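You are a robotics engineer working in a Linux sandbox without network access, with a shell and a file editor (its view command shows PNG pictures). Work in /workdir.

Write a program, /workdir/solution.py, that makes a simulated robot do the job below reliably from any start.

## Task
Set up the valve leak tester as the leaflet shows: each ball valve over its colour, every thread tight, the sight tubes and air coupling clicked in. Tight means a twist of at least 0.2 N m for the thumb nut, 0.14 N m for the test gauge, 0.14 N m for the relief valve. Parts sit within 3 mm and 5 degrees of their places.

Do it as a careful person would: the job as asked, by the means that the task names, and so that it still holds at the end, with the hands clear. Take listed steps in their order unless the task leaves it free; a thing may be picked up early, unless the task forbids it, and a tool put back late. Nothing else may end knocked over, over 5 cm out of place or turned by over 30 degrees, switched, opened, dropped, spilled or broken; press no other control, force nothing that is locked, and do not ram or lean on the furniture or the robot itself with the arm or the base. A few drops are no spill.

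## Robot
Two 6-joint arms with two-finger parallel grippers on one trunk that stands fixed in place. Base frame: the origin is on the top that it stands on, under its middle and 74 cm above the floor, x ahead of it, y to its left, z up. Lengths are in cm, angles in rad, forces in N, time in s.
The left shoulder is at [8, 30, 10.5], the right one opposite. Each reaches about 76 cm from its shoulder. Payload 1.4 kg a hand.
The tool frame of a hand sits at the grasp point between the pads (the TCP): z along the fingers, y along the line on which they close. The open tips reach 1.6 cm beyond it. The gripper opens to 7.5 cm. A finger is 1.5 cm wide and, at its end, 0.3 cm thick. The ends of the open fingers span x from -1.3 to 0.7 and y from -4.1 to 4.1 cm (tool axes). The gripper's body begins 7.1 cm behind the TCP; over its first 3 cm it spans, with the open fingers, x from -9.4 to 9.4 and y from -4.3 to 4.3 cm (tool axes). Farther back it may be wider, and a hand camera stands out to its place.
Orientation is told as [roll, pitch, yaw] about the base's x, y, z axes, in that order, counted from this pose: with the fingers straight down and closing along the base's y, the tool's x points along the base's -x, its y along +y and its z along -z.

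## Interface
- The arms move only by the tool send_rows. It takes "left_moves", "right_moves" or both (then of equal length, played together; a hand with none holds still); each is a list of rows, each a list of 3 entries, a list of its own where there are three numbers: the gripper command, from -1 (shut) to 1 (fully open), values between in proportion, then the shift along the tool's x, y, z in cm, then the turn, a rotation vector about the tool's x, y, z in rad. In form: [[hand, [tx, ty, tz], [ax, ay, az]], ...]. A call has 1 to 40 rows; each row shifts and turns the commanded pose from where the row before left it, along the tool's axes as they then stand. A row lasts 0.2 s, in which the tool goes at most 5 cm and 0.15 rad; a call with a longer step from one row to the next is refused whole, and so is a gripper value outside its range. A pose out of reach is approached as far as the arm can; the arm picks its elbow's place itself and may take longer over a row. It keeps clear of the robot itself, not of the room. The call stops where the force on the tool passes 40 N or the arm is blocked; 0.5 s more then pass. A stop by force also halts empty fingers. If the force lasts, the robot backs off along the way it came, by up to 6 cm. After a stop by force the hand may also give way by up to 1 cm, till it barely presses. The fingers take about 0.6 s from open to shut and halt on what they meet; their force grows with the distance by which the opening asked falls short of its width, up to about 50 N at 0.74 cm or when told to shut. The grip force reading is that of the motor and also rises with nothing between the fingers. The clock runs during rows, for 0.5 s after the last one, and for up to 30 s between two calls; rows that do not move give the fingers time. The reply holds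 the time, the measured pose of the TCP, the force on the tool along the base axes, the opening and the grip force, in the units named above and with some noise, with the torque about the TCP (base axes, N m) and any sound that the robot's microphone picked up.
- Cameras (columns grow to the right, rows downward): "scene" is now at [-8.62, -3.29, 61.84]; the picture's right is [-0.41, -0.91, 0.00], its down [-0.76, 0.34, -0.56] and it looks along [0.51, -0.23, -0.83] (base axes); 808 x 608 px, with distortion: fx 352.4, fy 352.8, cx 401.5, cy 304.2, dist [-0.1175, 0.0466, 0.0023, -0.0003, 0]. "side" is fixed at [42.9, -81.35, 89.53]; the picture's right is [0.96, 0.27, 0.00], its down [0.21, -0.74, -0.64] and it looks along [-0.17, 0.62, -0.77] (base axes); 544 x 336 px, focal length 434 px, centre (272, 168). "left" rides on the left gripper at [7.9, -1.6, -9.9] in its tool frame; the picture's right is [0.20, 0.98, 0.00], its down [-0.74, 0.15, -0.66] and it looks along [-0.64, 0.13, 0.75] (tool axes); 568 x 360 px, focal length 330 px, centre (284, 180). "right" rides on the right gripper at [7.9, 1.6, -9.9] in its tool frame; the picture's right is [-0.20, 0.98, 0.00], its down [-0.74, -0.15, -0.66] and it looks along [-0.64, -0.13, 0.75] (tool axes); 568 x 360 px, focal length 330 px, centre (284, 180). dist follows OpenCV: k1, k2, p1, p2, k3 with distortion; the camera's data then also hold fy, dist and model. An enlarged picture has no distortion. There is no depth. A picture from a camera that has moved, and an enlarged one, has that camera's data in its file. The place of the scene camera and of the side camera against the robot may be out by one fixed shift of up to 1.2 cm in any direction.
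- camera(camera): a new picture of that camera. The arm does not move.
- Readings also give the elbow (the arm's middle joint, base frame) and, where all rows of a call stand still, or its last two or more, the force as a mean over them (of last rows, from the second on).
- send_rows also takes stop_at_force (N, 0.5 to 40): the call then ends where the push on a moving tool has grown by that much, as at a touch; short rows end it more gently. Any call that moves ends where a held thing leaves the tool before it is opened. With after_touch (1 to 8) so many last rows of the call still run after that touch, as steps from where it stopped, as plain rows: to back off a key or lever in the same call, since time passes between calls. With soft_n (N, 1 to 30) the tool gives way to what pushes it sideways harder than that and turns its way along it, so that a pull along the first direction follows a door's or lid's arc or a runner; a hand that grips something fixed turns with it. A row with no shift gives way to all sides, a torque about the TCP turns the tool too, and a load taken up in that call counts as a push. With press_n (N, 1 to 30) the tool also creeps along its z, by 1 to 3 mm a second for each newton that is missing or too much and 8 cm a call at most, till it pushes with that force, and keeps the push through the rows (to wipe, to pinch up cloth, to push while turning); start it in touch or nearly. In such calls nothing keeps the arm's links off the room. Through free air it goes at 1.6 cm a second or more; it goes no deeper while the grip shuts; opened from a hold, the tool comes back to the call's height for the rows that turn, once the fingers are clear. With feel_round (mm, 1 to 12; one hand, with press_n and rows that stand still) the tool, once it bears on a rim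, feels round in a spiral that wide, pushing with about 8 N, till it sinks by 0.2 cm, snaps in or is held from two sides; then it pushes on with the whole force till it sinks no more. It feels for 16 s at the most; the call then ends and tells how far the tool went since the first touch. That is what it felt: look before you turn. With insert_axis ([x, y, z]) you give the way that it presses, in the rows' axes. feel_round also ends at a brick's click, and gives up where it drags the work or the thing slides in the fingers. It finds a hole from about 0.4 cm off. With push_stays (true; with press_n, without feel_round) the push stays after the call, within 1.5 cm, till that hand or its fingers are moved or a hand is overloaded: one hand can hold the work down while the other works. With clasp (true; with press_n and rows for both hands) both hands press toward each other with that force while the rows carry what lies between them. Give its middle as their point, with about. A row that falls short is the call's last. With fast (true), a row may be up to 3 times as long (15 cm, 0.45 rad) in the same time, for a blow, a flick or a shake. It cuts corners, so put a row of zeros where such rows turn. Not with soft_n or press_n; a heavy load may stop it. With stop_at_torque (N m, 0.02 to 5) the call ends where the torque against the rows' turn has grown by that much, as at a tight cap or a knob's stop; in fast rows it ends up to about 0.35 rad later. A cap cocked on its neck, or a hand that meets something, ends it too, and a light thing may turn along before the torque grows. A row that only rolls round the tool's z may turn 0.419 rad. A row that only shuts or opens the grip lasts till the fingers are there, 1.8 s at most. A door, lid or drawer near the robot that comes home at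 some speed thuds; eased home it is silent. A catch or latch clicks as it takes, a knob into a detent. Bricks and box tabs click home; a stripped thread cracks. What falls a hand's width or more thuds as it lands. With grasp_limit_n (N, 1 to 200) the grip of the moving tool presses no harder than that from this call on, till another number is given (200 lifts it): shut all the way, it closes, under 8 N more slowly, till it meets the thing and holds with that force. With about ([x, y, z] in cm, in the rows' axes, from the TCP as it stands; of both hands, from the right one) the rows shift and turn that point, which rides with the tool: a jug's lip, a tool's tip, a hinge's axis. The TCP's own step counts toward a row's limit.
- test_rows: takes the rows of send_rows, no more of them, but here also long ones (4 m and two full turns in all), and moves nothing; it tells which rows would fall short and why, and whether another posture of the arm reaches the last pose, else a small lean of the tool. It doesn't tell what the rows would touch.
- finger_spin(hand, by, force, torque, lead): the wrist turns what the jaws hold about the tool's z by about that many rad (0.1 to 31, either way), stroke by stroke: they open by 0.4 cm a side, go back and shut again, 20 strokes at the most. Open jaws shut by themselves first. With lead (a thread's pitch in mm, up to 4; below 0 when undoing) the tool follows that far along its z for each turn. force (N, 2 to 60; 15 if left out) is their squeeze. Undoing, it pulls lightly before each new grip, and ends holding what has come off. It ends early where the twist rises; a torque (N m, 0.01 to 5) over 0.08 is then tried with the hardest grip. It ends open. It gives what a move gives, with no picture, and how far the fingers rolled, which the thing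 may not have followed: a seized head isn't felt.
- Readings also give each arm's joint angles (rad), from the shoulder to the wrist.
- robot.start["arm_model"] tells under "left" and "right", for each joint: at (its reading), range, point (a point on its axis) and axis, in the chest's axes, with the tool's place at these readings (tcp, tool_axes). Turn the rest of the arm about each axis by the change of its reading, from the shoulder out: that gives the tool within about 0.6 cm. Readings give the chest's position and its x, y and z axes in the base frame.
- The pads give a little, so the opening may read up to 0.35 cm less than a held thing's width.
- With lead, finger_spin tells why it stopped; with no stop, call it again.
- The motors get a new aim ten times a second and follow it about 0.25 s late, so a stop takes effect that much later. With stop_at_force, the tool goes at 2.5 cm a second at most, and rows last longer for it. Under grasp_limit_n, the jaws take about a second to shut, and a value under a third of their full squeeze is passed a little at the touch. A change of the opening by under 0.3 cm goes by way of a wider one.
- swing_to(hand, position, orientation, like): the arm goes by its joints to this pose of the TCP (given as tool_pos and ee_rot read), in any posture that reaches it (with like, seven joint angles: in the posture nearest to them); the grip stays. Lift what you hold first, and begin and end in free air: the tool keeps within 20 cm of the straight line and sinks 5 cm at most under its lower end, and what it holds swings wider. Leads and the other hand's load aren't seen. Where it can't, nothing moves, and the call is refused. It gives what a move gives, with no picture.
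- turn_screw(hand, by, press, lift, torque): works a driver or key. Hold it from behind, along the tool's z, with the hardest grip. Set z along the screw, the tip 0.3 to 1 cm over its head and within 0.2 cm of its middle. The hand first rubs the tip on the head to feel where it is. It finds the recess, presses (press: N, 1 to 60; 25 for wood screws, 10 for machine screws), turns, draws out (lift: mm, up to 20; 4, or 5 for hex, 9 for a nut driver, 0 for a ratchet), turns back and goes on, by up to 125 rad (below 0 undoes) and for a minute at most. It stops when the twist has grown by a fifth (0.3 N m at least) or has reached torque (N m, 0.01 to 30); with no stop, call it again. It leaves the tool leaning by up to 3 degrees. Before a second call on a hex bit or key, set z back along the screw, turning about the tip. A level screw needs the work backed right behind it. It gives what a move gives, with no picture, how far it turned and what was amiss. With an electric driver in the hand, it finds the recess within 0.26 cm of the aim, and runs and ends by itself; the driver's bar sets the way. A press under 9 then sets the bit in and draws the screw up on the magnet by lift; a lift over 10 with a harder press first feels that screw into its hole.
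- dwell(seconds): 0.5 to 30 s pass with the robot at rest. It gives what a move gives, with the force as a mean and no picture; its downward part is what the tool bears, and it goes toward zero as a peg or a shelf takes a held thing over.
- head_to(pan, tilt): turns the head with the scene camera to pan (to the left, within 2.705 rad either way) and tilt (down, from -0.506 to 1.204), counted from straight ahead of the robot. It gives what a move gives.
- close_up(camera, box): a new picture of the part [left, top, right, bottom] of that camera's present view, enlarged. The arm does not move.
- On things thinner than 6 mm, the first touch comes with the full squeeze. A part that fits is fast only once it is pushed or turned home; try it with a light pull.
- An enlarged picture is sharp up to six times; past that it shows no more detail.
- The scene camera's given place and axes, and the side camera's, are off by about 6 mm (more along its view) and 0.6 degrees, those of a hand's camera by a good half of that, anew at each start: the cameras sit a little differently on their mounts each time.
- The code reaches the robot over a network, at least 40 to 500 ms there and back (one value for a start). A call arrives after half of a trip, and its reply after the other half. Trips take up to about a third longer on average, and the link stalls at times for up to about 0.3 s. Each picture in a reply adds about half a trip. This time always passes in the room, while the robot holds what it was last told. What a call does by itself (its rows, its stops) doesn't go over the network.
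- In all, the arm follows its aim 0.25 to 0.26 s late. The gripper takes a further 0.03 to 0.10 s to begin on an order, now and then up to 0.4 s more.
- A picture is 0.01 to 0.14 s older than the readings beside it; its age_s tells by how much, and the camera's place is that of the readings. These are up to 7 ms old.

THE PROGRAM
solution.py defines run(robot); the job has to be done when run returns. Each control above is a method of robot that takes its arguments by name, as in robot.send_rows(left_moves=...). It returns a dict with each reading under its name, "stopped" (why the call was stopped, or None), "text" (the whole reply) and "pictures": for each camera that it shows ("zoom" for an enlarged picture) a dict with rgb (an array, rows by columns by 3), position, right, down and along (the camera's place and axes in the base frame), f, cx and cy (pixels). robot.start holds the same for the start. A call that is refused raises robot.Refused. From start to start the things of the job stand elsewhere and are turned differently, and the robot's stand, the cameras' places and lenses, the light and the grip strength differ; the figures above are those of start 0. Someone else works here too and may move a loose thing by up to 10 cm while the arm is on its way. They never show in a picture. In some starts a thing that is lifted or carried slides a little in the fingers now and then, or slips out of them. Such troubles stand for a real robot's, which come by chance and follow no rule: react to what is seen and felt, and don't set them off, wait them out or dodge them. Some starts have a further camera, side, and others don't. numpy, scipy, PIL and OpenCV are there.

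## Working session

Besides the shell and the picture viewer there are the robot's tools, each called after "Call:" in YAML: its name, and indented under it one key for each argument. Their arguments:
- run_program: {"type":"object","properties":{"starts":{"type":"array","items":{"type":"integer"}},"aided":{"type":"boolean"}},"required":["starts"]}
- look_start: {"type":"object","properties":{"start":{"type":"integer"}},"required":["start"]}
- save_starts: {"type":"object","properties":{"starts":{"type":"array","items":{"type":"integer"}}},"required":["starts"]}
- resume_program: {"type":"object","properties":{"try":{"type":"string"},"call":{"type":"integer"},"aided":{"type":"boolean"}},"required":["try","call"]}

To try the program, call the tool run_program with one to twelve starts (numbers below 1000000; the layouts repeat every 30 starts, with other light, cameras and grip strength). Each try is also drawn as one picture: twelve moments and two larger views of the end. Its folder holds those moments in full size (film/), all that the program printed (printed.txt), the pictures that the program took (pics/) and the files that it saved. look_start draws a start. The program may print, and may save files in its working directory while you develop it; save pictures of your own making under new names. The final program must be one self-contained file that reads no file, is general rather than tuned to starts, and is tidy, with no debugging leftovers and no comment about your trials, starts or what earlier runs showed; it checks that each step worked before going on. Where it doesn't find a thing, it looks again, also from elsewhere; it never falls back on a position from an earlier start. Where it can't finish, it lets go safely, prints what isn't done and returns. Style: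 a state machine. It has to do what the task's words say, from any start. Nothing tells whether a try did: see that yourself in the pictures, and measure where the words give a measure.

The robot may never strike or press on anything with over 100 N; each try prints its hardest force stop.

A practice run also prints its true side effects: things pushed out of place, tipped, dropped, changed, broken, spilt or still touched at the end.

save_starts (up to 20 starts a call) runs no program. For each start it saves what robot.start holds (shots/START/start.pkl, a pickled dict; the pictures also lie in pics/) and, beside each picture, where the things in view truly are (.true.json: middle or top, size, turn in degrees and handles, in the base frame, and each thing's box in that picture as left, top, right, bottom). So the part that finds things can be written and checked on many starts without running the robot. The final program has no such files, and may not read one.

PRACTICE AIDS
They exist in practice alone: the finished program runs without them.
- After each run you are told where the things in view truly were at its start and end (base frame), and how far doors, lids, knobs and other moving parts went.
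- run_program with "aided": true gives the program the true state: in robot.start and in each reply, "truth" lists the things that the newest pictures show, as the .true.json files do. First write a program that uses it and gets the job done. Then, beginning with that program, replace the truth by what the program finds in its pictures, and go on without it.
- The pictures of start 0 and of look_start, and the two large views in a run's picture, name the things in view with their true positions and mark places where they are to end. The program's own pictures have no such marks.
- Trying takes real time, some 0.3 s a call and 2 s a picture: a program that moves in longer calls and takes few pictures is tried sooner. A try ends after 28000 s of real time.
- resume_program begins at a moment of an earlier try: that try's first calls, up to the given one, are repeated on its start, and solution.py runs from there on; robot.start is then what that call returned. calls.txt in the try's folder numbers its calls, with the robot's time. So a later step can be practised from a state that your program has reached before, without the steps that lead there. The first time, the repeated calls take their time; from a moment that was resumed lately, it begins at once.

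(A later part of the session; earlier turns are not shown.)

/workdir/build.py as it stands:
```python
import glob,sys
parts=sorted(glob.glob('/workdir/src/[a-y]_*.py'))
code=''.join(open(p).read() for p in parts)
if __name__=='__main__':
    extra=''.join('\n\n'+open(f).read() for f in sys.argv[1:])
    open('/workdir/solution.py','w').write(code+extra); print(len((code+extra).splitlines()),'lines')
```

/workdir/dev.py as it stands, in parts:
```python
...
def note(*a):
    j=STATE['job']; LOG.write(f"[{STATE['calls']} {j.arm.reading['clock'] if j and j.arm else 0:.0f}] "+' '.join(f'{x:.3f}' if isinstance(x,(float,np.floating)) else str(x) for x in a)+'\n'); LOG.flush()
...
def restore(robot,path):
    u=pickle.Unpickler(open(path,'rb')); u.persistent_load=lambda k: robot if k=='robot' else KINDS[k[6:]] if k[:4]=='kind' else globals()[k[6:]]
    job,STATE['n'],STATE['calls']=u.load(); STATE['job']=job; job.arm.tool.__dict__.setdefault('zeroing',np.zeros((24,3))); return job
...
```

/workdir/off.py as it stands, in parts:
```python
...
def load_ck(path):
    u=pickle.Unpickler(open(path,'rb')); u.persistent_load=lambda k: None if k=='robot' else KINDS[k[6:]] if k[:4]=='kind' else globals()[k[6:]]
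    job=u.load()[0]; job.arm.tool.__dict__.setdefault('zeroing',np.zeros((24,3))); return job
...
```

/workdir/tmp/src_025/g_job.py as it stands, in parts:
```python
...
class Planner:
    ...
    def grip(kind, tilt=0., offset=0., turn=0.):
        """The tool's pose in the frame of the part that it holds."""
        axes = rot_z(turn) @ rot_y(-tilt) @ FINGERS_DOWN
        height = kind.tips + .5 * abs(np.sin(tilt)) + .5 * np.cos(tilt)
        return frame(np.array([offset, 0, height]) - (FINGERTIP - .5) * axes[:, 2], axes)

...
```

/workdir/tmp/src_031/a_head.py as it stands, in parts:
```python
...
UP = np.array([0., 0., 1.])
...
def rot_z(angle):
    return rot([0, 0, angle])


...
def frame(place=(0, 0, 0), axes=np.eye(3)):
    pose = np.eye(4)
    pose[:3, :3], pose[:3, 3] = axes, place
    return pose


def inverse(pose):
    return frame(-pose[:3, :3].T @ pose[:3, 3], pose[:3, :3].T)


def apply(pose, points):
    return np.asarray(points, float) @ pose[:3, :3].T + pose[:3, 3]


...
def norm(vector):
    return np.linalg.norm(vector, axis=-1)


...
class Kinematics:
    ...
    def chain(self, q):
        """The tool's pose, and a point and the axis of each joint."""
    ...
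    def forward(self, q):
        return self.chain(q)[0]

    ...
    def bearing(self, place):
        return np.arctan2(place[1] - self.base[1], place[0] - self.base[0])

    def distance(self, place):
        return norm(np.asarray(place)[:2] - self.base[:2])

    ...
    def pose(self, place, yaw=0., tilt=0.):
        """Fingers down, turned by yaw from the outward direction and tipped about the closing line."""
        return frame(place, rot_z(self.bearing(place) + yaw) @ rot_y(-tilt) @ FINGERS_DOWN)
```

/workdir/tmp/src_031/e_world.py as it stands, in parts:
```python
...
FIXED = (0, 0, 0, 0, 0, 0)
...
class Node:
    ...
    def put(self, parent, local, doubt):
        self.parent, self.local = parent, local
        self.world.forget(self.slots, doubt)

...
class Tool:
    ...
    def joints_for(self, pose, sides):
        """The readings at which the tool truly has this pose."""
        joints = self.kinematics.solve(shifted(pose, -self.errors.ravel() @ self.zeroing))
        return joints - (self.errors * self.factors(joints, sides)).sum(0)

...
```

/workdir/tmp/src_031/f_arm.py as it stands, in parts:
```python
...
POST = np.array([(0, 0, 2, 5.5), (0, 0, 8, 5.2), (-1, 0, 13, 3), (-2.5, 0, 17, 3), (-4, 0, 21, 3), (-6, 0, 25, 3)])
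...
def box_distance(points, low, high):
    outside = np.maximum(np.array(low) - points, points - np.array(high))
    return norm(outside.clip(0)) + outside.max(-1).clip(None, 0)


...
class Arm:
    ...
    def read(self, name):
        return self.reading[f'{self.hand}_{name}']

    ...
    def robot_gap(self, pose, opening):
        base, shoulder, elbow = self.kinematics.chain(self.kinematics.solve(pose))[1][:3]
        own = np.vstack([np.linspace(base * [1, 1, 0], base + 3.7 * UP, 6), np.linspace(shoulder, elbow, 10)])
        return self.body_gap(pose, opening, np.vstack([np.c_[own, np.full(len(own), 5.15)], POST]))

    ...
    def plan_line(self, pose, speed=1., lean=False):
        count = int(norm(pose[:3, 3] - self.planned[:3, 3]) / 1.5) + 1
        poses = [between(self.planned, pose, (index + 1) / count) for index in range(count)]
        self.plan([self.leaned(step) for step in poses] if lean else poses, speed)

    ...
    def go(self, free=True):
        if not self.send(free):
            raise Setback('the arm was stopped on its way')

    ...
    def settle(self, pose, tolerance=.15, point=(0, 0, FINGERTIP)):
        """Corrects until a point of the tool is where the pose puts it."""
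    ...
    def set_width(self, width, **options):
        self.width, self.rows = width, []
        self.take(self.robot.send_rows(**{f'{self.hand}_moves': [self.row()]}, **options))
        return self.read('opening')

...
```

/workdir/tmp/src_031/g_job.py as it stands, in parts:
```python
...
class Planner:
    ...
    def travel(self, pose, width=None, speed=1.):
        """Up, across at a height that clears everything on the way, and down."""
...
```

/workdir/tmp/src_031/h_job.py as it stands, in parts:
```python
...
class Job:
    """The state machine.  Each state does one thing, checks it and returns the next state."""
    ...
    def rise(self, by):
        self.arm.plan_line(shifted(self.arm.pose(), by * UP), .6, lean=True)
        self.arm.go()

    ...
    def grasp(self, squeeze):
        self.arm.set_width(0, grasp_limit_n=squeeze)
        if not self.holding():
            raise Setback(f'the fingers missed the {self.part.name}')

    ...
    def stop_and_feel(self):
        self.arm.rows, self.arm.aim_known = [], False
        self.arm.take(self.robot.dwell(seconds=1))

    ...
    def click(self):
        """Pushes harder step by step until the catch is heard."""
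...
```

Call:
resume_program:
  try: "031_start75"
  call: 816
  aided: true

```text
start 75: the program ran to its end; ended at 1514 s after 6 calls; force stops 0; side effects: none; picture: runs/032_start75/film.png
truly, at the start (base frame, cm): ball valve middle [10.7, 64.4, 2.3], turned 174.0 degrees; ball valve middle [15.7, 68.5, 2.3], turned 174.0 degrees; ball valve middle [14.8, 59.4, 2.3], turned 174.0 degrees; ball valve middle [11.1, 69.0, 2.3], turned 174.0 degrees; ball valve middle [15.3, 63.9, 2.3], turned 174.0 degrees; ball valve middle [10.3, 59.8, 2.3], turned 174.0 degrees; clamp plate middle [32.2, 35.9, 1.8], turned -80.0 degrees; thumb nut middle [30.6, 61.4, 0.8], turned 165.0 degrees; thumb nut middle [25.2, 55.3, 0.8], turned -173.0 degrees; sight tube middle [15.5, 10.1, 3.8], turned 158.0 degrees; sight tube middle [13.8, 5.8, 3.8], turned 158.0 degrees; sight tube middle [12.1, 1.6, 3.8], turned 158.0 degrees; sight tube middle [19.8, 8.4, 3.8], turned 158.0 degrees; sight tube middle [18.0, 4.1, 3.8], turned 158.0 degrees; sight tube middle [16.3, -0.1, 3.8], turned 158.0 degrees; test gauge middle [31.3, 11.7, 2.6], turned -75.0 degrees
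truly, at the end (base frame, cm): ball valve middle [15.7, 28.7, 2.8], turned 56.0 degrees; ball valve middle [15.7, 25.0, 2.8], turned -169.0 degrees; ball valve middle [15.7, 35.8, 2.8], turned 172.0 degrees; ball valve middle [15.7, 32.2, 2.8], turned 34.0 degrees; ball valve middle [15.7, 43.0, 2.8], turned 162.0 degrees; ball valve middle [15.7, 39.4, 2.8], turned 155.0 degrees; clamp plate middle [15.7, 34.0, 3.7], turned -90.0 degrees; thumb nut middle [15.7, 20.2, 5.0], turned -17.0 degrees; thumb nut middle [15.7, 47.8, 5.1], turned 79.0 degrees; sight tube middle [15.8, 42.9, 6.5], turned -106.0 degrees; sight tube middle [15.7, 35.7, 6.5], turned -90.0 degrees; sight tube middle [15.7, 28.5, 6.5], turned -158.0 degrees; sight tube middle [15.8, 39.3, 6.5], turned -50.0 degrees; sight tube middle [15.7, 32.1, 6.5], turned 176.0 degrees; sight tube middle [16.4, -0.1, 3.8], turned 158.0 degrees; test gauge middle [22.1, 41.8, 3.8], turned -3.0 degrees
The leak tester is set up.
```

```bash
cd /workdir; cut -c1-220 runs/032_start75/log.txt
```

```text
[817 1502]   send_rows 12  t 1505.400 F [0.4, -0.4, 1.0] M [-0.01, 0.02, 0.02] o 3.170 0.100
[817 1505]    miss [ 0.11  0.01 -0.02] deg [ 0.1 -0.1 -0.7] lag [-7 -5  9 -3  3 -1] at [15.8 28.5  9.3]
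[818 1505]   send_rows 1 {'grasp_limit_n': 30} t 1506.800 F [1.8, 1.1, -0.2] M [-0.07, 0.04, 0.02] o 1.880 25.900 heard: snap
[818 1507] STATE click sight tube 5
[819 1507]   send_rows 20  t 1511.300 F [-2.5, -0.5, 1.3] M [0.05, 0.06, -0.09] o 1.910 27.800
[819 1511]    miss [-0.07 -0.07 -0.02] deg [-0.6  0.3 -0.3] lag [ -1   6 -10  -7   6  25] at [15.8 28.5  9.2]
[819 1511] OFF -0.013 [-0.087 -0.103 -0.033] lean 0.018 held [-0.016 -0.116  4.96 ]
[820 1511]   send_rows 1  t 1512.400 F [-1.0, 0.6, -0.1] M [0.02, 0.08, -0.01] o 3.140 0.000
[820 1512] RESULT 0 heard: snap
[821 1512]   send_rows 5  t 1514.000 F [-1.7, 0.0, -2.5] M [0.01, -0.06, 0.02] o 3.140 0.100
[821 1514]    miss [ 0.04  0.11 -0.09] deg [ 0.1 -0.   0.3] lag [ -9   4 -14   9   4  10] at [15.9 28.5 12. ]
[822 1514] TRUTH [('ball v', [15.7, 28.7, 2.8], 56.0, 0), ('sight ', [15.7, 28.5, 6.5], -158.0, 0)]
```

```bash
cd /workdir; cat > exp6.py <<'E'
RESUME=('/workdir/runs/031_start75/ck_816_recover.pkl','trial')
def trial(self):
    arm,part=self.arm,self.part
    part.local=part.local@self.stance
    arm.plan_line(part.pose()@self.grip.pose,.5); arm.go(); arm.settle(part.pose()@self.grip.pose,.15)
    part.put(arm.tool,inverse(arm.pose())@part.pose(),FIXED)
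    for k,tw in enumerate([0,0,0]+[.1]*9):
        arm.sounds=''; self.grasp(30); self.stance=self.stance@frame(axes=rot_z(tw)); self.click()
        arm.set_width(self.grip.opening); arm.load=0
        self.robot.camera(camera='left'); note('RESULT',k,tw,arm.sounds,[(t['name'][:6],t['centre'],t['yaw'],t['tilt']) for t in STATE['truth'] if abs(t['centre'][1]-28.6)<1])
    self.rise(3)
    self.steps=[]
Job.trial=trial
E
python3 build.py dev.py full.py exp6.py
```

```text
2407 lines
```

Call:
resume_program:
  try: "031_start75"
  call: 816
  aided: true

```text
start 75: the program ran to its end; ended at 1710 s after 111 calls; force stops 0; side effects: none; picture: runs/033_start75/film.png
truly, at the start (base frame, cm): ball valve middle [10.7, 64.4, 2.3], turned 174.0 degrees; ball valve middle [15.7, 68.5, 2.3], turned 174.0 degrees; ball valve middle [14.8, 59.4, 2.3], turned 174.0 degrees; ball valve middle [11.1, 69.0, 2.3], turned 174.0 degrees; ball valve middle [15.3, 63.9, 2.3], turned 174.0 degrees; ball valve middle [10.3, 59.8, 2.3], turned 174.0 degrees; clamp plate middle [32.2, 35.9, 1.8], turned -80.0 degrees; thumb nut middle [30.6, 61.4, 0.8], turned 165.0 degrees; thumb nut middle [25.2, 55.3, 0.8], turned -173.0 degrees; sight tube middle [15.5, 10.1, 3.8], turned 158.0 degrees; sight tube middle [13.8, 5.8, 3.8], turned 158.0 degrees; sight tube middle [12.1, 1.6, 3.8], turned 158.0 degrees; sight tube middle [19.8, 8.4, 3.8], turned 158.0 degrees; sight tube middle [18.0, 4.1, 3.8], turned 158.0 degrees; sight tube middle [16.3, -0.1, 3.8], turned 158.0 degrees; test gauge middle [31.3, 11.7, 2.6], turned -75.0 degrees
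truly, at the end (base frame, cm): ball valve middle [15.7, 28.7, 2.8], turned 55.0 degrees; ball valve middle [15.7, 25.0, 2.8], turned -169.0 degrees; ball valve middle [15.7, 35.8, 2.8], turned 172.0 degrees; ball valve middle [15.7, 32.2, 2.8], turned 34.0 degrees; clamp plate middle [15.7, 34.0, 3.7], turned -90.0 degrees; thumb nut middle [15.7, 20.2, 5.0], turned -17.0 degrees; thumb nut middle [15.7, 47.8, 5.1], turned 79.0 degrees; sight tube middle [15.8, 42.9, 6.5], turned -106.0 degrees; sight tube middle [15.7, 35.7, 6.5], turned -90.0 degrees; sight tube middle [15.7, 28.5, 6.5], turned -105.0 degrees; sight tube middle [15.8, 39.3, 6.5], turned -50.0 degrees; sight tube middle [15.7, 32.1, 6.5], turned 176.0 degrees; sight tube middle [15.7, 24.9, 6.4], turned 153.0 degrees; test gauge middle [22.1, 41.8, 3.8], turned -3.0 degrees; relief valve middle [22.1, 33.0, 3.9], turned -26.0 degrees; air coupling middle [22.1, 25.6, 3.6], turned -39.0 degrees
Setback: the tube has not clicked in.
Setback: the tube is not seen to sit well.
Setback: the arm was stopped on its way.
Setback: the arm was stopped on its way.
The leak tester is set up.
```

```bash
cd /workdir; grep "RESULT\|ERR\|Error" runs/033_start75/log.txt | cut -c1-220
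```

```text
[822 1510] RESULT 0 0 heard: snapheard: pop [('ball v', [15.7, 28.7, 2.8], 56.0, 0), ('sight ', [15.7, 28.6, 6.4], 175.0, 0)]
[826 1514] RESULT 1 0 heard: snap [('ball v', [15.7, 28.7, 2.8], 56.0, 0), ('sight ', [15.7, 28.6, 6.5], 175.0, 0)]
```

```bash
cd /workdir; head -60 runs/033_start75/log.txt | cut -c1-200
```

```text
[817 1502]   send_rows 6  t 1504.200 F [0.9, -1.9, 0.6] M [-0.02, 0.02, 0.03] o 3.170 0.100
[817 1504]    miss [-0.09  0.13 -0.05] deg [-0.1 -0.1  0.8] lag [-5  2  6 -6  7  8] at [15.6 28.6  9.3]
[818 1504]   send_rows 5  t 1505.700 F [-0.6, 1.4, -0.8] M [-0.03, 0.06, -0.01] o 3.170 0.000
[818 1506]    miss [-0.01  0.05 -0.08] deg [-0.   0.1 -0.3] lag [-12   5 -14  -5   7  -1] at [15.7 28.5  9.2]
[819 1506]   send_rows 1 {'grasp_limit_n': 30} t 1507.100 F [-0.3, 0.9, 0.6] M [-0.07, 0.08, 0.06] o 1.880 27.200 heard: snap
[819 1507] STATE click sight tube 5
[820 1507]   send_rows 5  t 1508.700 F [-3.0, -0.3, -0.2] M [-0.12, -0.23, -0.05] o 1.880 27.500
[820 1509]    miss [ 0.02 -0.1   0.01] deg [ 0.1  0.  -0.4] lag [ 16   2  -9   6  -6 -11] at [15.8 28.4  9.2]
[820 1509] OFF 0.014 [ 0.019 -0.093  0.027] lean 0.010 held [-0.048 -0.014  4.899]
[821 1509]   send_rows 1  t 1509.700 F [-0.3, -1.2, 0.3] M [0.01, 0.02, 0.02] o 3.200 0.100 heard: pop
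[822 1510] RESULT 0 0 heard: snapheard: pop [('ball v', [15.7, 28.7, 2.8], 56.0, 0), ('sight ', [15.7, 28.6, 6.4], 175.0, 0)]
[823 1510]   send_rows 1 {'grasp_limit_n': 30} t 1511.200 F [0.2, -0.1, 0.5] M [0.01, -0.01, 0.01] o 1.880 27.600 heard: snap
[823 1511] STATE click sight tube 5
[824 1511]   send_rows 5  t 1512.700 F [1.5, -1.9, 3.4] M [0.16, 0.14, -0.06] o 1.880 27.000
[824 1513]    miss [ 0.04 -0.09 -0.01] deg [-0.5 -0.2  0.2] lag [ 2  0  8 -4 12 12] at [15.8 28.5  9.2]
[824 1513] OFF -0.005 [ 0.056 -0.117 -0.012] lean 0.010 held [-0.048 -0.014  4.899]
[825 1513]   send_rows 1  t 1513.700 F [0.4, -1.0, 1.5] M [-0.04, 0.04, -0.07] o 3.200 0.000
[826 1514] RESULT 1 0 heard: snap [('ball v', [15.7, 28.7, 2.8], 56.0, 0), ('sight ', [15.7, 28.6, 6.5], 175.0, 0)]
[827 1514]   send_rows 1 {'grasp_limit_n': 30} t 1515.200 F [1.7, 0.5, 2.4] M [-0.08, 0.04, -0.01] o 1.910 26.000
[827 1515] STATE click sight tube 5
[828 1515]   send_rows 5  t 1516.800 F [-1.4, 2.4, 1.2] M [-0.27, -0.11, 0.04] o 1.910 26.100
[828 1517]    miss [ 0.01 -0.12 -0.03] deg [-0.1 -0.1 -0.1] lag [ -2   4 -11   8   7 -14] at [15.7 28.4  9. ]
[828 1517] OFF -0.100 [ 0.012 -0.128 -0.131] lean 0.008 held [-0.048 -0.014  4.899]
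[829 1517]   send_rows 4  t 1518.200 F [-1.1, 0.5, 5.5] M [-0.18, -0.12, -0.01] o 1.880 26.600
[829 1518]    miss [-0.04 -0.11 -0.09] deg [-0.2  0.1 -0.1] lag [ 12   4 -13   8   9 -12] at [15.7 28.4  9. ]
[829 1518] OFF -0.100 [-0.05  -0.12  -0.187] lean 0.012 held [-0.048 -0.014  4.899]
[830 1518]   send_rows 4  t 1519.700 F [-1.2, -2.0, 10.4] M [0.0, -0.03, 0.0] o 1.880 26.100
[830 1520]    miss [-0.01 -0.15 -0.09] deg [-0.3  0.  -0. ] lag [ 10  -5 -13   9  10 -12] at [15.7 28.4  9. ]
[830 1520] OFF -0.100 [-0.007 -0.164 -0.193] lean 0.011 held [-0.048 -0.014  4.899]
[831 1520]   send_rows 4  t 1521.100 F [-1.0, -1.2, 13.3] M [0.05, -0.06, 0.01] o 1.880 25.600
[831 1521]    miss [-0.02 -0.14 -0.13] deg [-0.3  0.3 -0.1] lag [  9 -10 -13  12  10  -9] at [15.7 28.4  8.9]
[831 1521] OFF -0.100 [-0.034 -0.158 -0.233] lean 0.015 held [-0.048 -0.014  4.899]
[832 1521]   send_rows 4  t 1522.400 F [-0.8, -2.9, 18.2] M [0.2, -0.05, 0.03] o 1.880 25.900
[832 1522]    miss [-0.02 -0.14 -0.14] deg [-0.4  0.4  0.1] lag [  5 -10 -13  13  10  -8] at [15.7 28.4  8.9]
[832 1522] OFF -0.100 [-0.045 -0.155 -0.242] lean 0.017 held [-0.048 -0.014  4.899]
[832 1522] SETBACK Setback('the tube has not clicked in') ['click:2041']
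[832 1522] STATE recover sight tube 5
[832 1522] 
[832 1522] checkpoint recover
[832 1522] TRUTH [('ball valve', [15.7, 28.7, 2.8], 56.0, 0), ('ball valve', [15.7, 25.0, 2.8], -169.0, 0), ('ball valve', [15.7, 32.2, 2.8], 34.0, 0), ('clamp plate', [15.7, 34.0, 3.7], -90.0, 0), ('
[833 1522]   dwell  {'seconds': 1} t 1524.100 F [-0.3, -2.4, 17.7] M [0.26, -0.01, -0.01] o 1.910 25.600
[834 1524]   swing_to   t 1524.900 F [-3.1, 0.3, -2.7] M [0.1, -0.21, -0.01] o 1.910 26.100
[835 1525]   send_rows 5  t 1526.500 F [-0.8, 0.8, -1.5] M [0.06, -0.02, -0.03] o 1.880 25.900 heard: pop
[835 1526]    miss [-0.02 -0.09 -0.06] deg [ 0.1  0.1 -0.1] lag [ -2   3 -12   8  -6   5] at [15.7 28.3 11.6]
[836 1526] fit 192 tube 1 0.690 rate [ 0.38  0.97 99.  ] moved [0. 0. 0.] 0.0s
[836 1526] fit 192 tube 1 0.750 rate [ 0.38  0.97 99.  ] moved [0. 0. 0.] 0.2s
[836 1526] fit 192 tube 1 0.750 rate [ 0.75  1.   99.  ] moved [-0.05  0.06 -0.17] 0.2s
[836 1526] fit 192 manifold 17 0.730 rate [  0.73   0.86 398.  ] moved [-0.09 -0.02  0.01] 0.2s
[836 1526] STATE carry sight tube 5
[837 1526]   send_rows 17  t 1531.400 F [1.1, -0.8, 1.1] M [-0.02, 0.07, -0.02] o 1.880 25.700
[837 1531]    miss [ 0.09  0.09 -0.05] deg [-0.1  0.   0.6] lag [-7 -8  7  0  7 13] at [15.8 28.6 11.8]
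[838 1531] fit 193 tube 1 0.790 rate [ 0.78  1.   99.  ] moved [0. 0. 0.] 0.0s
[838 1531] fit 193 tube 1 0.790 rate [ 0.78  1.   99.  ] moved [0. 0. 0.] 0.3s
[838 1531] fit 193 tube 1 0.790 rate [ 0.79  1.   99.  ] moved [-0.01 -0.    0.02] 0.0s
[838 1531] fit 193 manifold 17 0.690 rate [  0.69   0.82 749.  ] moved [-0.03 -0.03 -0.  ] 0.4s
[838 1531] STATE align sight tube 5
[839 1531]   send_rows 4  t 1533.900 F [1.3, 0.7, 1.7] M [-0.02, 0.03, -0.03] o 1.880 25.900
[839 1534]    miss [ 0.07  0.01 -0.  ] deg [ 0.2 -0.1  0.2] lag [-5 -5  9 -5  2  4] at [15.8 28.5 11. ]
[839 1534] OFF 1.700 [0.077 0.021 1.696] lean 0.008 held [ 0.033 -0.019  5.052]
[840 1534] fit 194 tube 1 0.790 rate [ 0.79  1.   99.  ] moved [0. 0. 0.] 0.0s
```

```bash
cd /workdir; cat off.py; sed -n 1,140p src/e_world.py
```

```text
# offline helpers: import build code + dev, load checkpoints and pictures
import build, json, cv2, numpy as np, pickle, os, sys, glob
os.chdir('/workdir/tmp')
exec(build.code); exec(open('/workdir/dev.py').read())
def pic(path):
    d=json.load(open(path[:-4]+'.json')); d['rgb']=cv2.imread(path)[:,:,::-1].copy(); return d
def load_fail(path):
    u=pickle.Unpickler(open(path,'rb')); u.persistent_load=lambda k: None if k=='robot' else KINDS[k[6:]] if k[:4]=='kind' else globals()[k[6:]]
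    job,picture,eye,mat,things=u.load(); return job,View(picture,mat,eye),things
def sd_rel(job,node,eye):
    o=[]
    for d in np.eye(3):
        s=np.zeros((1,len(job.world.step))); p=node.place()[None]; node.add_slopes(s,p,d[None]); eye.add_slopes(s,p,-d[None]); o.append(np.sqrt(s@job.world.covariance@s.T)[0,0])
    return np.array(o)
def load_ck(path):
    u=pickle.Unpickler(open(path,'rb')); u.persistent_load=lambda k: None if k=='robot' else KINDS[k[6:]] if k[:4]=='kind' else globals()[k[6:]]
    job=u.load()[0]; job.arm.tool.__dict__.setdefault('zeroing',np.zeros((24,3))); return job
import io
def loads_job(b):
    u=pickle.Unpickler(io.BytesIO(b)); u.persistent_load=lambda k: None if k=='robot' else KINDS[k[6:]] if k[:4]=='kind' else globals()[k[6:]]
    return u.load()


# ---------------------------------------------------------------- the filter

FIXED = (0, 0, 0, 0, 0, 0)
ROUGHLY_PLACED = (1., 1., .02, .002, .002, .1)
SEATED = (.03, .03, .02, .01, .01, 0)
FALLEN = (1.5, 1.5, 1., .2, .2, .2)


class Node:
    """A thing or camera whose pose in its parent's frame is estimated."""

    def __init__(self, world, name, parent, local, doubt, shape=None):
        self.world, self.name, self.shape = world, name, shape
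        self.slots = world.new_slots(6)
        self.put(parent, local, doubt)
        world.nodes.append(self)

    def put(self, parent, local, doubt):
        self.parent, self.local = parent, local
        self.world.forget(self.slots, doubt)

    def move_to(self, parent, pose, doubt):
        """Hangs the node on another parent; the pose is given in the base frame."""
        self.put(parent, inverse(parent.pose()) @ pose if parent else pose, doubt)

    def loosen(self, doubt):
        self.world.covariance[self.slots, self.slots] += np.square(doubt)

    def stepped(self):
        step = self.world.step[self.slots]
        return frame(self.local[:3, 3] + step[:3], rot(step[3:]) @ self.local[:3, :3])

    def commit(self):
        self.local = self.stepped()

    def pose(self):
        return self.parent.pose() @ self.stepped() if self.parent else self.stepped()

    def place(self):
        return self.pose()[:3, 3]

    def family(self):
        return [self] + [member for node in self.world.nodes if node.parent is self for member in node.family()]

    def add_slopes(self, slopes, points, directions):
        """Adds how far points on this node go along the directions for a step of each unknown."""
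        axes = self.parent.pose()[:3, :3] if self.parent else np.eye(3)
        slopes[:, self.slots] += np.c_[directions @ axes, np.cross(points - self.place(), directions) @ axes]
        if self.parent:
            self.parent.add_slopes(slopes, points, directions)


class Tool:
    """The true pose of the tool: the joint readings plus offset, sag, play and a passing error.

    The readings are zeroed in the starting posture: there the lasting errors do not shift the tool sideways.
    """
    OFFSET = np.full(6, .035)
    SAG = np.array([0, .012, .008, .008, .008, 0])
    PLAY = np.array([.004, .002, .002, .002, .004, .004])
    PASSING = np.array([.002, .002, .002, .003, .003, .004])
    name, shape, parent = 'tool', None, None

    def __init__(self, world, kinematics, joints):
        self.world, self.kinematics = world, kinematics
        self.slots = world.new_slots(24)
        world.forget(self.slots, np.r_[self.OFFSET, self.SAG, self.PLAY, self.PASSING])
        self.errors = np.zeros((4, 6))
        self.joints, self.sides, self.cache = joints, np.zeros(6), (None, None)
        tool, origins, axes = kinematics.chain(joints)
        lasting = self.factors(joints, self.sides) * [[1], [1], [0], [0]]
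        self.zeroing = (lasting[..., None] * np.cross(axes, tool[:3, 3] - origins) * [-1, -1, 0]).reshape(24, 3)
        world.nodes.append(self)

    def factors(self, joints, sides):
        sag = self.kinematics.weight_torques(joints) / [1, 5, 5, 2, 1, 1] - [0, 1.2, 1, 0, 0, 0]
        return np.array([np.ones(6), sag, sides, np.ones(6)])

    def set_joints(self, joints, sides):
        self.kept(np.exp(-np.abs(joints - self.joints).max() / .5 - np.abs(sides - self.sides) / 4))
        self.joints, self.sides, self.cache = joints, sides.copy(), (None, None)

    def kept(self, share):
        """Keeps a share of the passing error and makes room for a new one."""
        slots, covariance = self.slots[18:], self.world.covariance
        self.errors[3] *= share
        covariance[slots] *= np.reshape(share, (-1, 1))
        covariance[:, slots] *= share
        covariance[slots, slots] += (1 - np.square(share)) * self.PASSING ** 2
        self.cache = (None, None)

    def state(self):
        errors = self.errors + self.world.step[self.slots].reshape(4, 6)
        if self.cache[0] != errors.tobytes():
            factors = self.factors(self.joints, self.sides)
            tool, origins, axes = self.kinematics.chain(self.joints + (errors * factors).sum(0))
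            shift = errors.ravel() @ self.zeroing
            self.cache = errors.tobytes(), (shifted(tool, shift), origins + shift, axes, factors)
        return self.cache[1]

    def pose(self):
        return self.state()[0]

    def commit(self):
        self.errors += self.world.step[self.slots].reshape(4, 6)

    def joints_for(self, pose, sides):
        """The readings at which the tool truly has this pose."""
        joints = self.kinematics.solve(shifted(pose, -self.errors.ravel() @ self.zeroing))
        return joints - (self.errors * self.factors(joints, sides)).sum(0)

    def add_slopes(self, slopes, points, directions):
        _, origins, axes, factors = self.state()
        per_joint = (np.cross(points[:, None] - origins, directions[:, None]) * axes).sum(2)
        slopes[:, self.slots] += (per_joint[:, None] * factors).reshape(-1, 24) + directions @ self.zeroing.T


def unhidden(screens, eye, points):
    shown = np.ones(len(points), bool)
    for shape, to_shape in screens:
        if shown.any():
            shown[shown] = ~shape.hides(apply(to_shape, eye), apply(to_shape, points[shown]))
    return shown


class Sight:
    """The edges and spots of one thing that a view should show."""
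    GRAZING = .28       # seen more flatly than this, a face mirrors the room and loses its colour

    def __init__(self, view, thing, screens):
        self.view, self.thing = view, thing
        pose, camera = thing.pose(), view.eye.pose()
        eye = apply(inverse(pose), camera[:3, 3])
        edges, spots = thing.shape.edges_from(eye), thing.shape.spots
        points = np.vstack([edges[:, :3], spots[:, :3]])
        sides = np.vstack([edges[:, 6:] * np.sign(eye[2] - edges[:, 2:3]), spots[:, 3:6]])
        placed = apply(pose, points)
        seen = apply(inverse(camera), placed)
```

```bash
cd /workdir; cat > t30.py <<'E'
exec(open('/workdir/off.py').read())
for ck in ('ck_829_recover.pkl','ck_873_recover.pkl'):
    job=load_ck('/workdir/runs/031_start75/'+ck); arm=job.arm; k=arm.kinematics
    goal=job.planner.goal
    for tag,pose in (('stop',arm.pose()),('goal',goal)):
        q=arm.tool.joints_for(pose,np.zeros(6)); nom=k.forward(q)
        print(tag,np.round(pose[:3,3],1),np.round(q,2),[ (o,round(arm.robot_gap(pose,o),2),round(arm.robot_gap(nom,o),2)) for o in (3.3,5,7.5)], 'yaw',np.degrees(np.arctan2(-pose[1,0],-pose[0,0])-k.bearing(pose[:3,3])))
E
python3 t30.py; grep -n "" runs/031_start75/calls.txt | sed -n 826,832p; grep -h "would meet" runs/0[23]*/log.txt | wc -l;  grep -l "would meet" runs/0[23]*/log.txt
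```

```text
stop [16.6 28.6 12.7] [-0.44 -0.49  2.21  1.47  1.62 -0.55] [(3.3, np.float64(3.06), np.float64(2.64)), (5, np.float64(2.71), np.float64(2.64)), (7.5, np.float64(2.56), np.float64(2.64))] yaw -53.12194533941218
goal [15.8 28.4 12.3] [-0.47 -0.46  2.22  1.48  1.63 -0.48] [(3.3, np.float64(2.46), np.float64(1.82)), (5, np.float64(2.46), np.float64(1.82)), (7.5, np.float64(2.46), np.float64(1.82))] yaw -49.4147634590116
stop [16.6 28.6 12.7] [-0.44 -0.5   2.21  1.46  1.63 -0.56] [(3.3, np.float64(2.96), np.float64(2.67)), (5, np.float64(2.61), np.float64(2.67)), (7.5, np.float64(2.44), np.float64(2.67))] yaw -53.79544224964019
goal [15.8 28.4 12.3] [-0.47 -0.46  2.22  1.48  1.63 -0.49] [(3.3, np.float64(2.47), np.float64(1.83)), (5, np.float64(2.47), np.float64(1.83)), (7.5, np.float64(2.47), np.float64(1.83))] yaw -49.45840167585945
826:826 1527.5 s send_rows
827:827 1527.5 s camera
828:828 1528.0 s close_up
829:829 1540.1 s send_rows
830:830 1541.7 s dwell
831:831 1542.5 s swing_to
832:832 1544.7 s send_rows
23
runs/026_start19/log.txt
runs/026_start21/log.txt
runs/026_start28/log.txt
runs/027_start33/log.txt
runs/027_start51/log.txt
runs/031_start75/log.txt
runs/033_start75/log.txt
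```

```bash
cd /workdir; cat > t31.py <<'E'
exec(open('/workdir/off.py').read())
job=load_ck('/workdir/runs/031_start75/ck_829_recover.pkl'); arm=job.arm; k=arm.kinematics
def comps(q,o):
    pose,(base,shoulder,elbow,*_),_=k.chain(q)
    own={'base':np.c_[np.linspace(base*[1,1,0],base+3.7*UP,6),np.full(6,5.15)],'upper':np.c_[np.linspace(shoulder,elbow,10),np.full(10,5.15)],'post':POST}
    r={}
    for n,b in own.items():
        p=apply(inverse(pose),b[:,:3]); half=3.2+.83*o
        body=box_distance(p,(-8.7,-half,-12),(.1,half,-5.7))-b[:,3]; cam=norm(p-[7.7,-1.9,-12])-1.3-b[:,3]
        r['body-'+n]=(body.min(),p[body.argmin()]); r['cam-'+n]=(cam.min(),p[cam.argmin()])
    return r
ok=[]
for d in sorted(glob.glob('/workdir/runs/02[67]_*')+glob.glob('/workdir/runs/03*')):
    if not os.path.exists(d+'/lag.txt') or int(d.split('start')[1])%30 in (0,6,7,11): continue
    L=[json.loads(l) for l in open(d+'/lag.txt')]; lines=open(d+'/log.txt').read().split('\n'); ms=[i for i,l in enumerate(lines) if '   miss' in l]
    if len(ms)!=len(L): print('mismatch',d,len(ms),len(L)); continue
    for i,l in zip(ms,L):
        prev=lines[i-1]; q=np.array(l[2])
        if ' o ' not in prev: continue
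        o=float(prev.split(' o ')[1].split()[0])
        if 'would meet' in prev:
            r=comps(q,o); b=sorted(r.items(),key=lambda x:x[1][0])[:2]
            print(d[-11:],prev[:10],np.round(q,2),o,[(n,round(g,1),np.round(p,1).tolist()) for n,(g,p) in b],prev.split('would meet')[1][:50])
        elif k.distance(k.forward(q)[:3,3])<18: ok.append((q,o,d[-11:]))
rs=[(comps(q,o),q,o,d) for q,o,d in ok]
for n in rs[0][0]:
    b=sorted(rs,key=lambda r:r[0][n][0])
    print(n,[(round(r[0][n][0],1),np.round(r[0][n][1],1).tolist(),r[3]) for r in b[:60:12]])
pickle.dump(ok,open('ok_self.pkl','wb'))
E
python3 t31.py 2>&1 | sed 's/np.float64//g'
```

```text
026_start19 [92 154]   [ 0.9  -0.56  2.43  1.27  1.77  0.57] 3.39 [('body-upper', (1.7), [6.5, 3.8, -3.4]), ('cam-base', (2.4), [7.8, 5.5, -7.1])]  the robot's body; short by 0.3 cm and 0.0 rad)
026_start19 [108 202]  [ 0.85 -0.56  2.43  1.27  1.79  0.61] 3.49 [('body-upper', (1.6), [6.5, 4.0, -3.4]), ('body-base', (2.4), [7.6, 5.8, -7.1])]  the robot's body; short by 0.9 cm and 0.0 rad)
026_start19 [124 250]  [ 0.85 -0.55  2.43  1.27  1.79  0.61] 3.38 [('body-upper', (1.6), [6.5, 4.0, -3.5]), ('body-base', (2.4), [7.6, 5.8, -7.1])]  the robot's body; short by 0.7 cm and 0.0 rad)
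026_start19 [137 291]  [ 0.89 -0.54  2.43  1.26  1.77  0.56] 3.38 [('body-upper', (1.8), [6.6, 3.9, -3.4]), ('cam-base', (2.5), [8.0, 5.6, -7.1])]  the robot's body; short by 0.3 cm and 0.0 rad)
026_start19 [153 341]  [ 0.85 -0.55  2.43  1.27  1.79  0.61] 3.41 [('body-upper', (1.6), [6.5, 4.0, -3.5]), ('body-base', (2.4), [7.7, 5.9, -7.1])]  the robot's body; short by 0.7 cm and 0.0 rad)
026_start19 [166 382]  [ 0.89 -0.56  2.43  1.26  1.77  0.57] 3.38 [('body-upper', (1.8), [6.7, 3.9, -3.5]), ('cam-base', (2.5), [8.0, 5.6, -7.1])]  the robot's body; short by 0.3 cm and 0.0 rad)
026_start19 [179 420]  [ 0.89 -0.56  2.43  1.26  1.77  0.56] 3.39 [('body-upper', (1.8), [6.7, 3.9, -3.5]), ('cam-base', (2.4), [8.0, 5.5, -7.1])]  the robot's body; short by 0.4 cm and 0.0 rad)
026_start19 [201 484]  [ 0.84 -0.58  2.41  1.3   1.81  0.63] 3.39 [('body-upper', (1.8), [6.4, 3.8, -2.9]), ('body-base', (2.3), [7.5, 5.6, -6.5])]  the robot's body; short by 0.9 cm and 0.0 rad) st
026_start19 [217 537]  [ 0.85 -0.56  2.43  1.27  1.79  0.61] 3.38 [('body-upper', (1.6), [6.5, 4.0, -3.4]), ('body-base', (2.4), [7.7, 5.8, -7.1])]  the robot's body; short by 0.9 cm and 0.0 rad) st
026_start19 [230 574]  [ 0.89 -0.56  2.43  1.26  1.77  0.56] 3.39 [('body-upper', (1.8), [6.7, 3.8, -3.5]), ('cam-base', (2.4), [7.9, 5.5, -7.2])]  the robot's body; short by 0.4 cm and 0.0 rad) st
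026_start19 [246 620]  [ 0.85 -0.56  2.43  1.27  1.79  0.62] 3.39 [('body-upper', (1.6), [6.4, 4.0, -3.5]), ('body-base', (2.4), [7.6, 5.8, -7.1])]  the robot's body; short by 0.9 cm and 0.0 rad) st
026_start21 [788 1675] [-1.04 -0.76  2.53  0.64  1.82 -0.1 ] 3.63 [('cam-upper', (0.3), [14.2, -2.7, -13.7]), ('cam-base', (1.5), [13.3, -1.6, -17.7])]  the robot's body; short by 0.3 cm and 0.105 rad)
026_start21 [822 1782] [-1.04 -0.77  2.53  0.64  1.82 -0.09] 3.7 [('cam-upper', (0.3), [14.1, -2.5, -13.9]), ('cam-base', (1.6), [13.2, -1.3, -17.8])]  the robot's body; short by 0.4 cm and 0.087 rad)
026_start21 [835 1832] [-1.04 -0.77  2.53  0.64  1.82 -0.09] 3.65 [('cam-upper', (0.3), [14.2, -2.4, -13.9]), ('cam-base', (1.6), [13.2, -1.3, -17.8])]  the robot's body; short by 0.3 cm and 0.07 rad)
026_start28 [123 247]  [ 2.2  -0.42  2.47  0.74  1.14 -0.1 ] 1.21 [('cam-upper', (0.9), [14.8, 0.2, -12.2]), ('cam-base', (2.0), [15.2, -1.6, -16.0])]  the robot's body; short by 0.6 cm and 0.0 rad)
027_start33 [742 1415] [-1.71 -0.09  2.11  1.43  1.8  -0.15] 1.71 [('cam-upper', (1.8), [14.4, -4.9, -8.2]), ('body-post', (4.2), [-15.8, -3.5, -13.3])]  the robot's body; short by 0.5 cm and 0.052 rad) 
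027_start51 [274 660]  [ 2.28 -0.56  2.53  0.87  0.92 -0.78] 7.48 [('cam-upper', (0.2), [9.8, -8.2, -11.2]), ('cam-base', (2.0), [10.4, -9.9, -12.3])]  the robot's body; short by 0.6 cm and 0.122 rad)
031_start75 [829 1528] [-0.44 -0.49  2.21  1.47  1.62 -0.55] 3.46 [('cam-upper', (2.6), [10.3, -9.6, -8.0]), ('body-base', (3.0), [6.8, -7.9, -1.5])]  the robot's body; short by 0.5 cm and 0.017 rad)
031_start75 [873 1626] [-0.44 -0.5   2.21  1.46  1.63 -0.56] 3.46 [('cam-upper', (2.7), [10.2, -9.7, -8.1]), ('body-base', (2.9), [6.8, -8.0, -1.6])]  the robot's body; short by 0.5 cm and 0.035 rad)
031_start75 [916 1728] [-0.44 -0.5   2.21  1.46  1.62 -0.56] 3.46 [('cam-upper', (2.7), [10.2, -9.8, -8.0]), ('body-base', (3.0), [6.8, -8.0, -1.6])]  the robot's body; short by 0.5 cm and 0.017 rad)
031_start75 [960 1833] [-0.43 -0.49  2.21  1.47  1.62 -0.56] 3.5 [('cam-upper', (2.7), [10.2, -9.7, -7.9]), ('body-base', (3.0), [6.7, -8.0, -1.4])]  the robot's body; short by 0.5 cm and 0.017 rad)
033_start75 [861 1567] [-0.43 -0.49  2.21  1.46  1.62 -0.56] 3.5 [('cam-upper', (2.7), [10.2, -9.8, -8.0]), ('body-base', (3.0), [6.9, -8.1, -1.5])]  the robot's body; short by 0.5 cm and 0.017 rad)
033_start75 [874 1600] [-0.44 -0.5   2.21  1.46  1.62 -0.56] 3.5 [('cam-upper', (2.7), [10.2, -9.7, -8.1]), ('body-base', (3.0), [6.8, -8.0, -1.6])]  the robot's body; short by 0.5 cm and 0.017 rad)
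body-base [((-1.1), [1.8, -9.5, -5.1], '032_start75'), ((1.7), [6.2, -7.8, -4.8], '031_start70'), ((1.8), [6.6, -7.0, -5.3], '033_start75'), ((1.8), [6.6, -7.0, -4.9], '031_start75'), ((1.9), [6.4, -7.5, -4.2], '031_start63')]
cam-base [((1.4), [8.7, 5.3, -9.0], '027_start40'), ((1.7), [13.7, 1.4, -7.6], '031_start63'), ((1.7), [8.5, 5.4, -8.4], '027_start33'), ((1.9), [13.2, 2.8, -7.8], '031_start70'), ((1.9), [8.5, 5.4, -7.9], '027_start40')]
body-upper [((-0.9), [1.7, -9.3, -3.8], '032_start75'), ((0.6), [3.6, 10.8, -3.8], '031_start63'), ((0.7), [3.6, 10.8, -3.6], '031_start63'), ((0.7), [3.5, 11.1, -4.1], '031_start70'), ((0.7), [1.8, 12.0, -3.8], '031_start75')]
cam-upper [((0.4), [13.4, 1.1, -9.6], '031_start63'), ((0.7), [13.5, 1.5, -9.5], '031_start63'), ((0.8), [13.6, 1.3, -9.4], '031_start63'), ((0.8), [9.1, -8.3, -8.8], '027_start45'), ((0.9), [8.9, -8.5, -9.0], '033_start75')]
body-post [((4.4), [-16.0, -3.7, -13.0], '027_start33'), ((12.7), [3.1, -21.3, 0.7], '026_start16'), ((14.2), [1.8, -23.9, 0.0], '031_start79'), ((14.2), [1.9, -24.0, -0.0], '031_start79'), ((14.3), [1.8, -23.9, 0.2], '031_start79')]
cam-post [((12.6), [23.5, -5.2, -6.7], '026_start15'), ((13.9), [23.2, -10.3, -1.8], '027_start45'), ((14.0), [24.1, -8.3, -1.5], '031_start75'), ((14.0), [23.3, -10.2, -1.7], '027_start45'), ((14.0), [24.1, -8.0, -1.3], '031_start75')]
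```

```bash
cd /workdir; cat > exp6.py <<'E'
RESUME=('/workdir/runs/031_start75/ck_816_recover.pkl','trial')
def trial(self):
    arm=self.arm; keep=dict(STATE); other=restore(self.robot,'/workdir/runs/031_start75/ck_829_recover.pkl'); STATE.update(keep); goal=other.planner.goal
    start=arm.kinematics.pose(np.array([23,30.6,11.7]),-1.2)
    for first in (False,True,False):
        self.rise(3); self.planner.travel(start,7.5)
        if first: arm.set_width(3.46)
        try: self.planner.travel(goal,3.46); note('RESULT',first,'ok')
        except Setback as e: note('RESULT',first,e); self.stop_and_feel()
    self.rise(3); self.steps=[]
Job.trial=trial
E
python3 build.py dev.py full.py exp6.py
```

```text
2405 lines
```

Call:
resume_program:
  try: "031_start75"
  call: 816
  aided: true

```text
start 75: the program ran to its end; ended at 1532 s after 14 calls; force stops 0; side effects: none; picture: runs/034_start75/film.png
truly, at the start (base frame, cm): ball valve middle [10.7, 64.4, 2.3], turned 174.0 degrees; ball valve middle [15.7, 68.5, 2.3], turned 174.0 degrees; ball valve middle [14.8, 59.4, 2.3], turned 174.0 degrees; ball valve middle [11.1, 69.0, 2.3], turned 174.0 degrees; ball valve middle [15.3, 63.9, 2.3], turned 174.0 degrees; ball valve middle [10.3, 59.8, 2.3], turned 174.0 degrees; clamp plate middle [32.2, 35.9, 1.8], turned -80.0 degrees; thumb nut middle [30.6, 61.4, 0.8], turned 165.0 degrees; thumb nut middle [25.2, 55.3, 0.8], turned -173.0 degrees; sight tube middle [15.5, 10.1, 3.8], turned 158.0 degrees; sight tube middle [13.8, 5.8, 3.8], turned 158.0 degrees; sight tube middle [12.1, 1.6, 3.8], turned 158.0 degrees; sight tube middle [19.8, 8.4, 3.8], turned 158.0 degrees; sight tube middle [18.0, 4.1, 3.8], turned 158.0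 degrees; sight tube middle [16.3, -0.1, 3.8], turned 158.0 degrees; test gauge middle [31.3, 11.7, 2.6], turned -75.0 degrees
truly, at the end (base frame, cm): ball valve middle [15.7, 28.7, 2.8], turned 56.0 degrees; ball valve middle [15.7, 25.0, 2.8], turned -169.0 degrees; ball valve middle [15.7, 32.2, 2.8], turned 34.0 degrees; clamp plate middle [15.7, 34.0, 3.7], turned -90.0 degrees; thumb nut middle [15.7, 20.2, 5.0], turned -17.0 degrees; thumb nut middle [15.7, 47.8, 5.1], turned 79.0 degrees; sight tube middle [15.8, 42.9, 6.5], turned -106.0 degrees; sight tube middle [15.7, 35.7, 6.5], turned -90.0 degrees; sight tube middle [15.7, 28.6, 6.4], turned 175.0 degrees; sight tube middle [15.8, 39.3, 6.5], turned -50.0 degrees; sight tube middle [15.7, 32.1, 6.5], turned 176.0 degrees; sight tube middle [16.4, -0.1, 3.8], turned 158.0 degrees; test gauge middle [22.1, 41.8, 3.8], turned -3.0 degrees; relief valve middle [22.1, 33.0, 3.9], turned -26.0 degrees; air coupling middle [22.1, 25.6, 3.6], turned -39.0 degrees; holder finger middle [30.3, -31.1, 4.0], turned 0.0 degrees
The leak tester is set up.
```

```bash
cd /workdir; cut -c1-260 runs/034_start75/log.txt
```

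```text
[817 1502]   send_rows 7  t 1504.300 F [0.5, -0.6, -2.7] M [-0.01, -0.05, 0.01] o 3.170 0.100
[817 1504]    miss [-0.07  0.09 -0.14] deg [ 0.   0.2 -0.2] lag [ -3  -3 -16   6  -1   3] at [15.8 28.3 15.4]
[818 1504]   send_rows 9  t 1506.800 F [1.7, -0.9, 2.5] M [-0.02, 0.06, -0.02] o 7.460 0.000
[818 1507]    miss [-0.04  0.12  0.03] deg [ 0.  -0.2 -0. ] lag [ 1  0  7 -6  5 -4] at [23.  30.7 11.7]
[819 1507]   send_rows 12  t 1509.800 F [-0.4, 1.7, -1.2] M [-0.02, -0.04, -0.02] o 3.460 0.000
[819 1510]    miss [ 0.56 -0.11  0.22] deg [-0.8 -1.2 -0.9] lag [-18  10   7  15   7  36] at [16.4 28.3 12.6]
[819 1510] RESULT False ok
[820 1510]   swing_to   t 1510.600 F [1.2, 0.7, 0.2] M [-0.02, -0.06, -0.05] o 3.460 0.100
[821 1511]   send_rows 7  t 1512.500 F [-0.2, -0.1, -2.4] M [-0.04, -0.04, 0.02] o 3.460 0.100
[821 1512]    miss [0.05 0.02 0.04] deg [-0.2  0.1 -0. ] lag [ -3  -6 -10   5   0   0] at [16.4 28.3 15.6]
[822 1512]   send_rows 10  t 1515.200 F [1.1, -0.8, 0.6] M [0.04, 0.01, 0.05] o 7.460 0.100
[822 1515]    miss [-0.03  0.12  0.01] deg [-0.1  0.   0. ] lag [-2 -6  9 -8 -4 -1] at [23.  30.7 11.7]
[823 1515]   send_rows 1  t 1517.300 F [1.2, 0.3, -0.6] M [-0.03, 0.03, -0.02] o 3.460 0.000
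[824 1517]   send_rows 12  t 1520.300 F [0.0, 1.0, -2.0] M [-0.04, -0.02, -0.03] o 3.460 0.000
[824 1520]    miss [-0.03 -0.01 -0.02] deg [0. 0. 0.] lag [-9  6 -8  5  6 10] at [15.8 28.4 12.3]
[824 1520] RESULT True ok
[825 1520]   send_rows 8  t 1522.500 F [0.5, -0.2, -1.6] M [-0.03, -0.02, -0.01] o 3.460 0.000
[825 1522]    miss [0.05 0.05 0.01] deg [-0.   0.1  0. ] lag [ -3  -7 -10  -7  -2   0] at [15.9 28.4 15.3]
[826 1522]   send_rows 10  t 1525.100 F [0.9, -2.7, 1.9] M [0.05, 0.03, 0.02] o 7.460 0.000
[826 1525]    miss [-0.01 -0.01  0.11] deg [-0.2 -0.3  0. ] lag [ 5 -3 10 -9 -4 -8] at [23.  30.6 11.8]
[827 1525]   send_rows 12  t 1527.300 F [1.1, -1.1, 1.2] M [-0.05, -0.04, 0.02] o 3.460 0.000 left hand out of reach, approached as far as the arm can: row 7 (row 7: the arm would meet the robot's body; short by 0.5 cm and 0.017 rad)
[827 1527]    miss [ 0.72 -0.    0.38] deg [-2.  -2.8 -1.1] lag [-10   5  -5   5   6  11] at [16.5 28.5 12.7]
[827 1527] RESULT False the arm was stopped on its way
[828 1527]   dwell  {'seconds': 1} t 1528.900 F [0.8, -0.7, 1.6] M [-0.03, -0.03, -0.01] o 3.460 0.100
[829 1529]   swing_to   t 1529.900 F [0.7, 1.7, -0.5] M [-0.08, -0.03, -0.03] o 3.460 0.000
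[830 1530]   send_rows 7  t 1531.800 F [-0.4, -1.3, -3.6] M [-0.02, -0.05, 0.02] o 3.460 0.100
[830 1532]    miss [ 0.01  0.04 -0.04] deg [-0.1  0.2 -0.1] lag [ -4  -6 -12   5   0   2] at [16.5 28.5 15.7]
```

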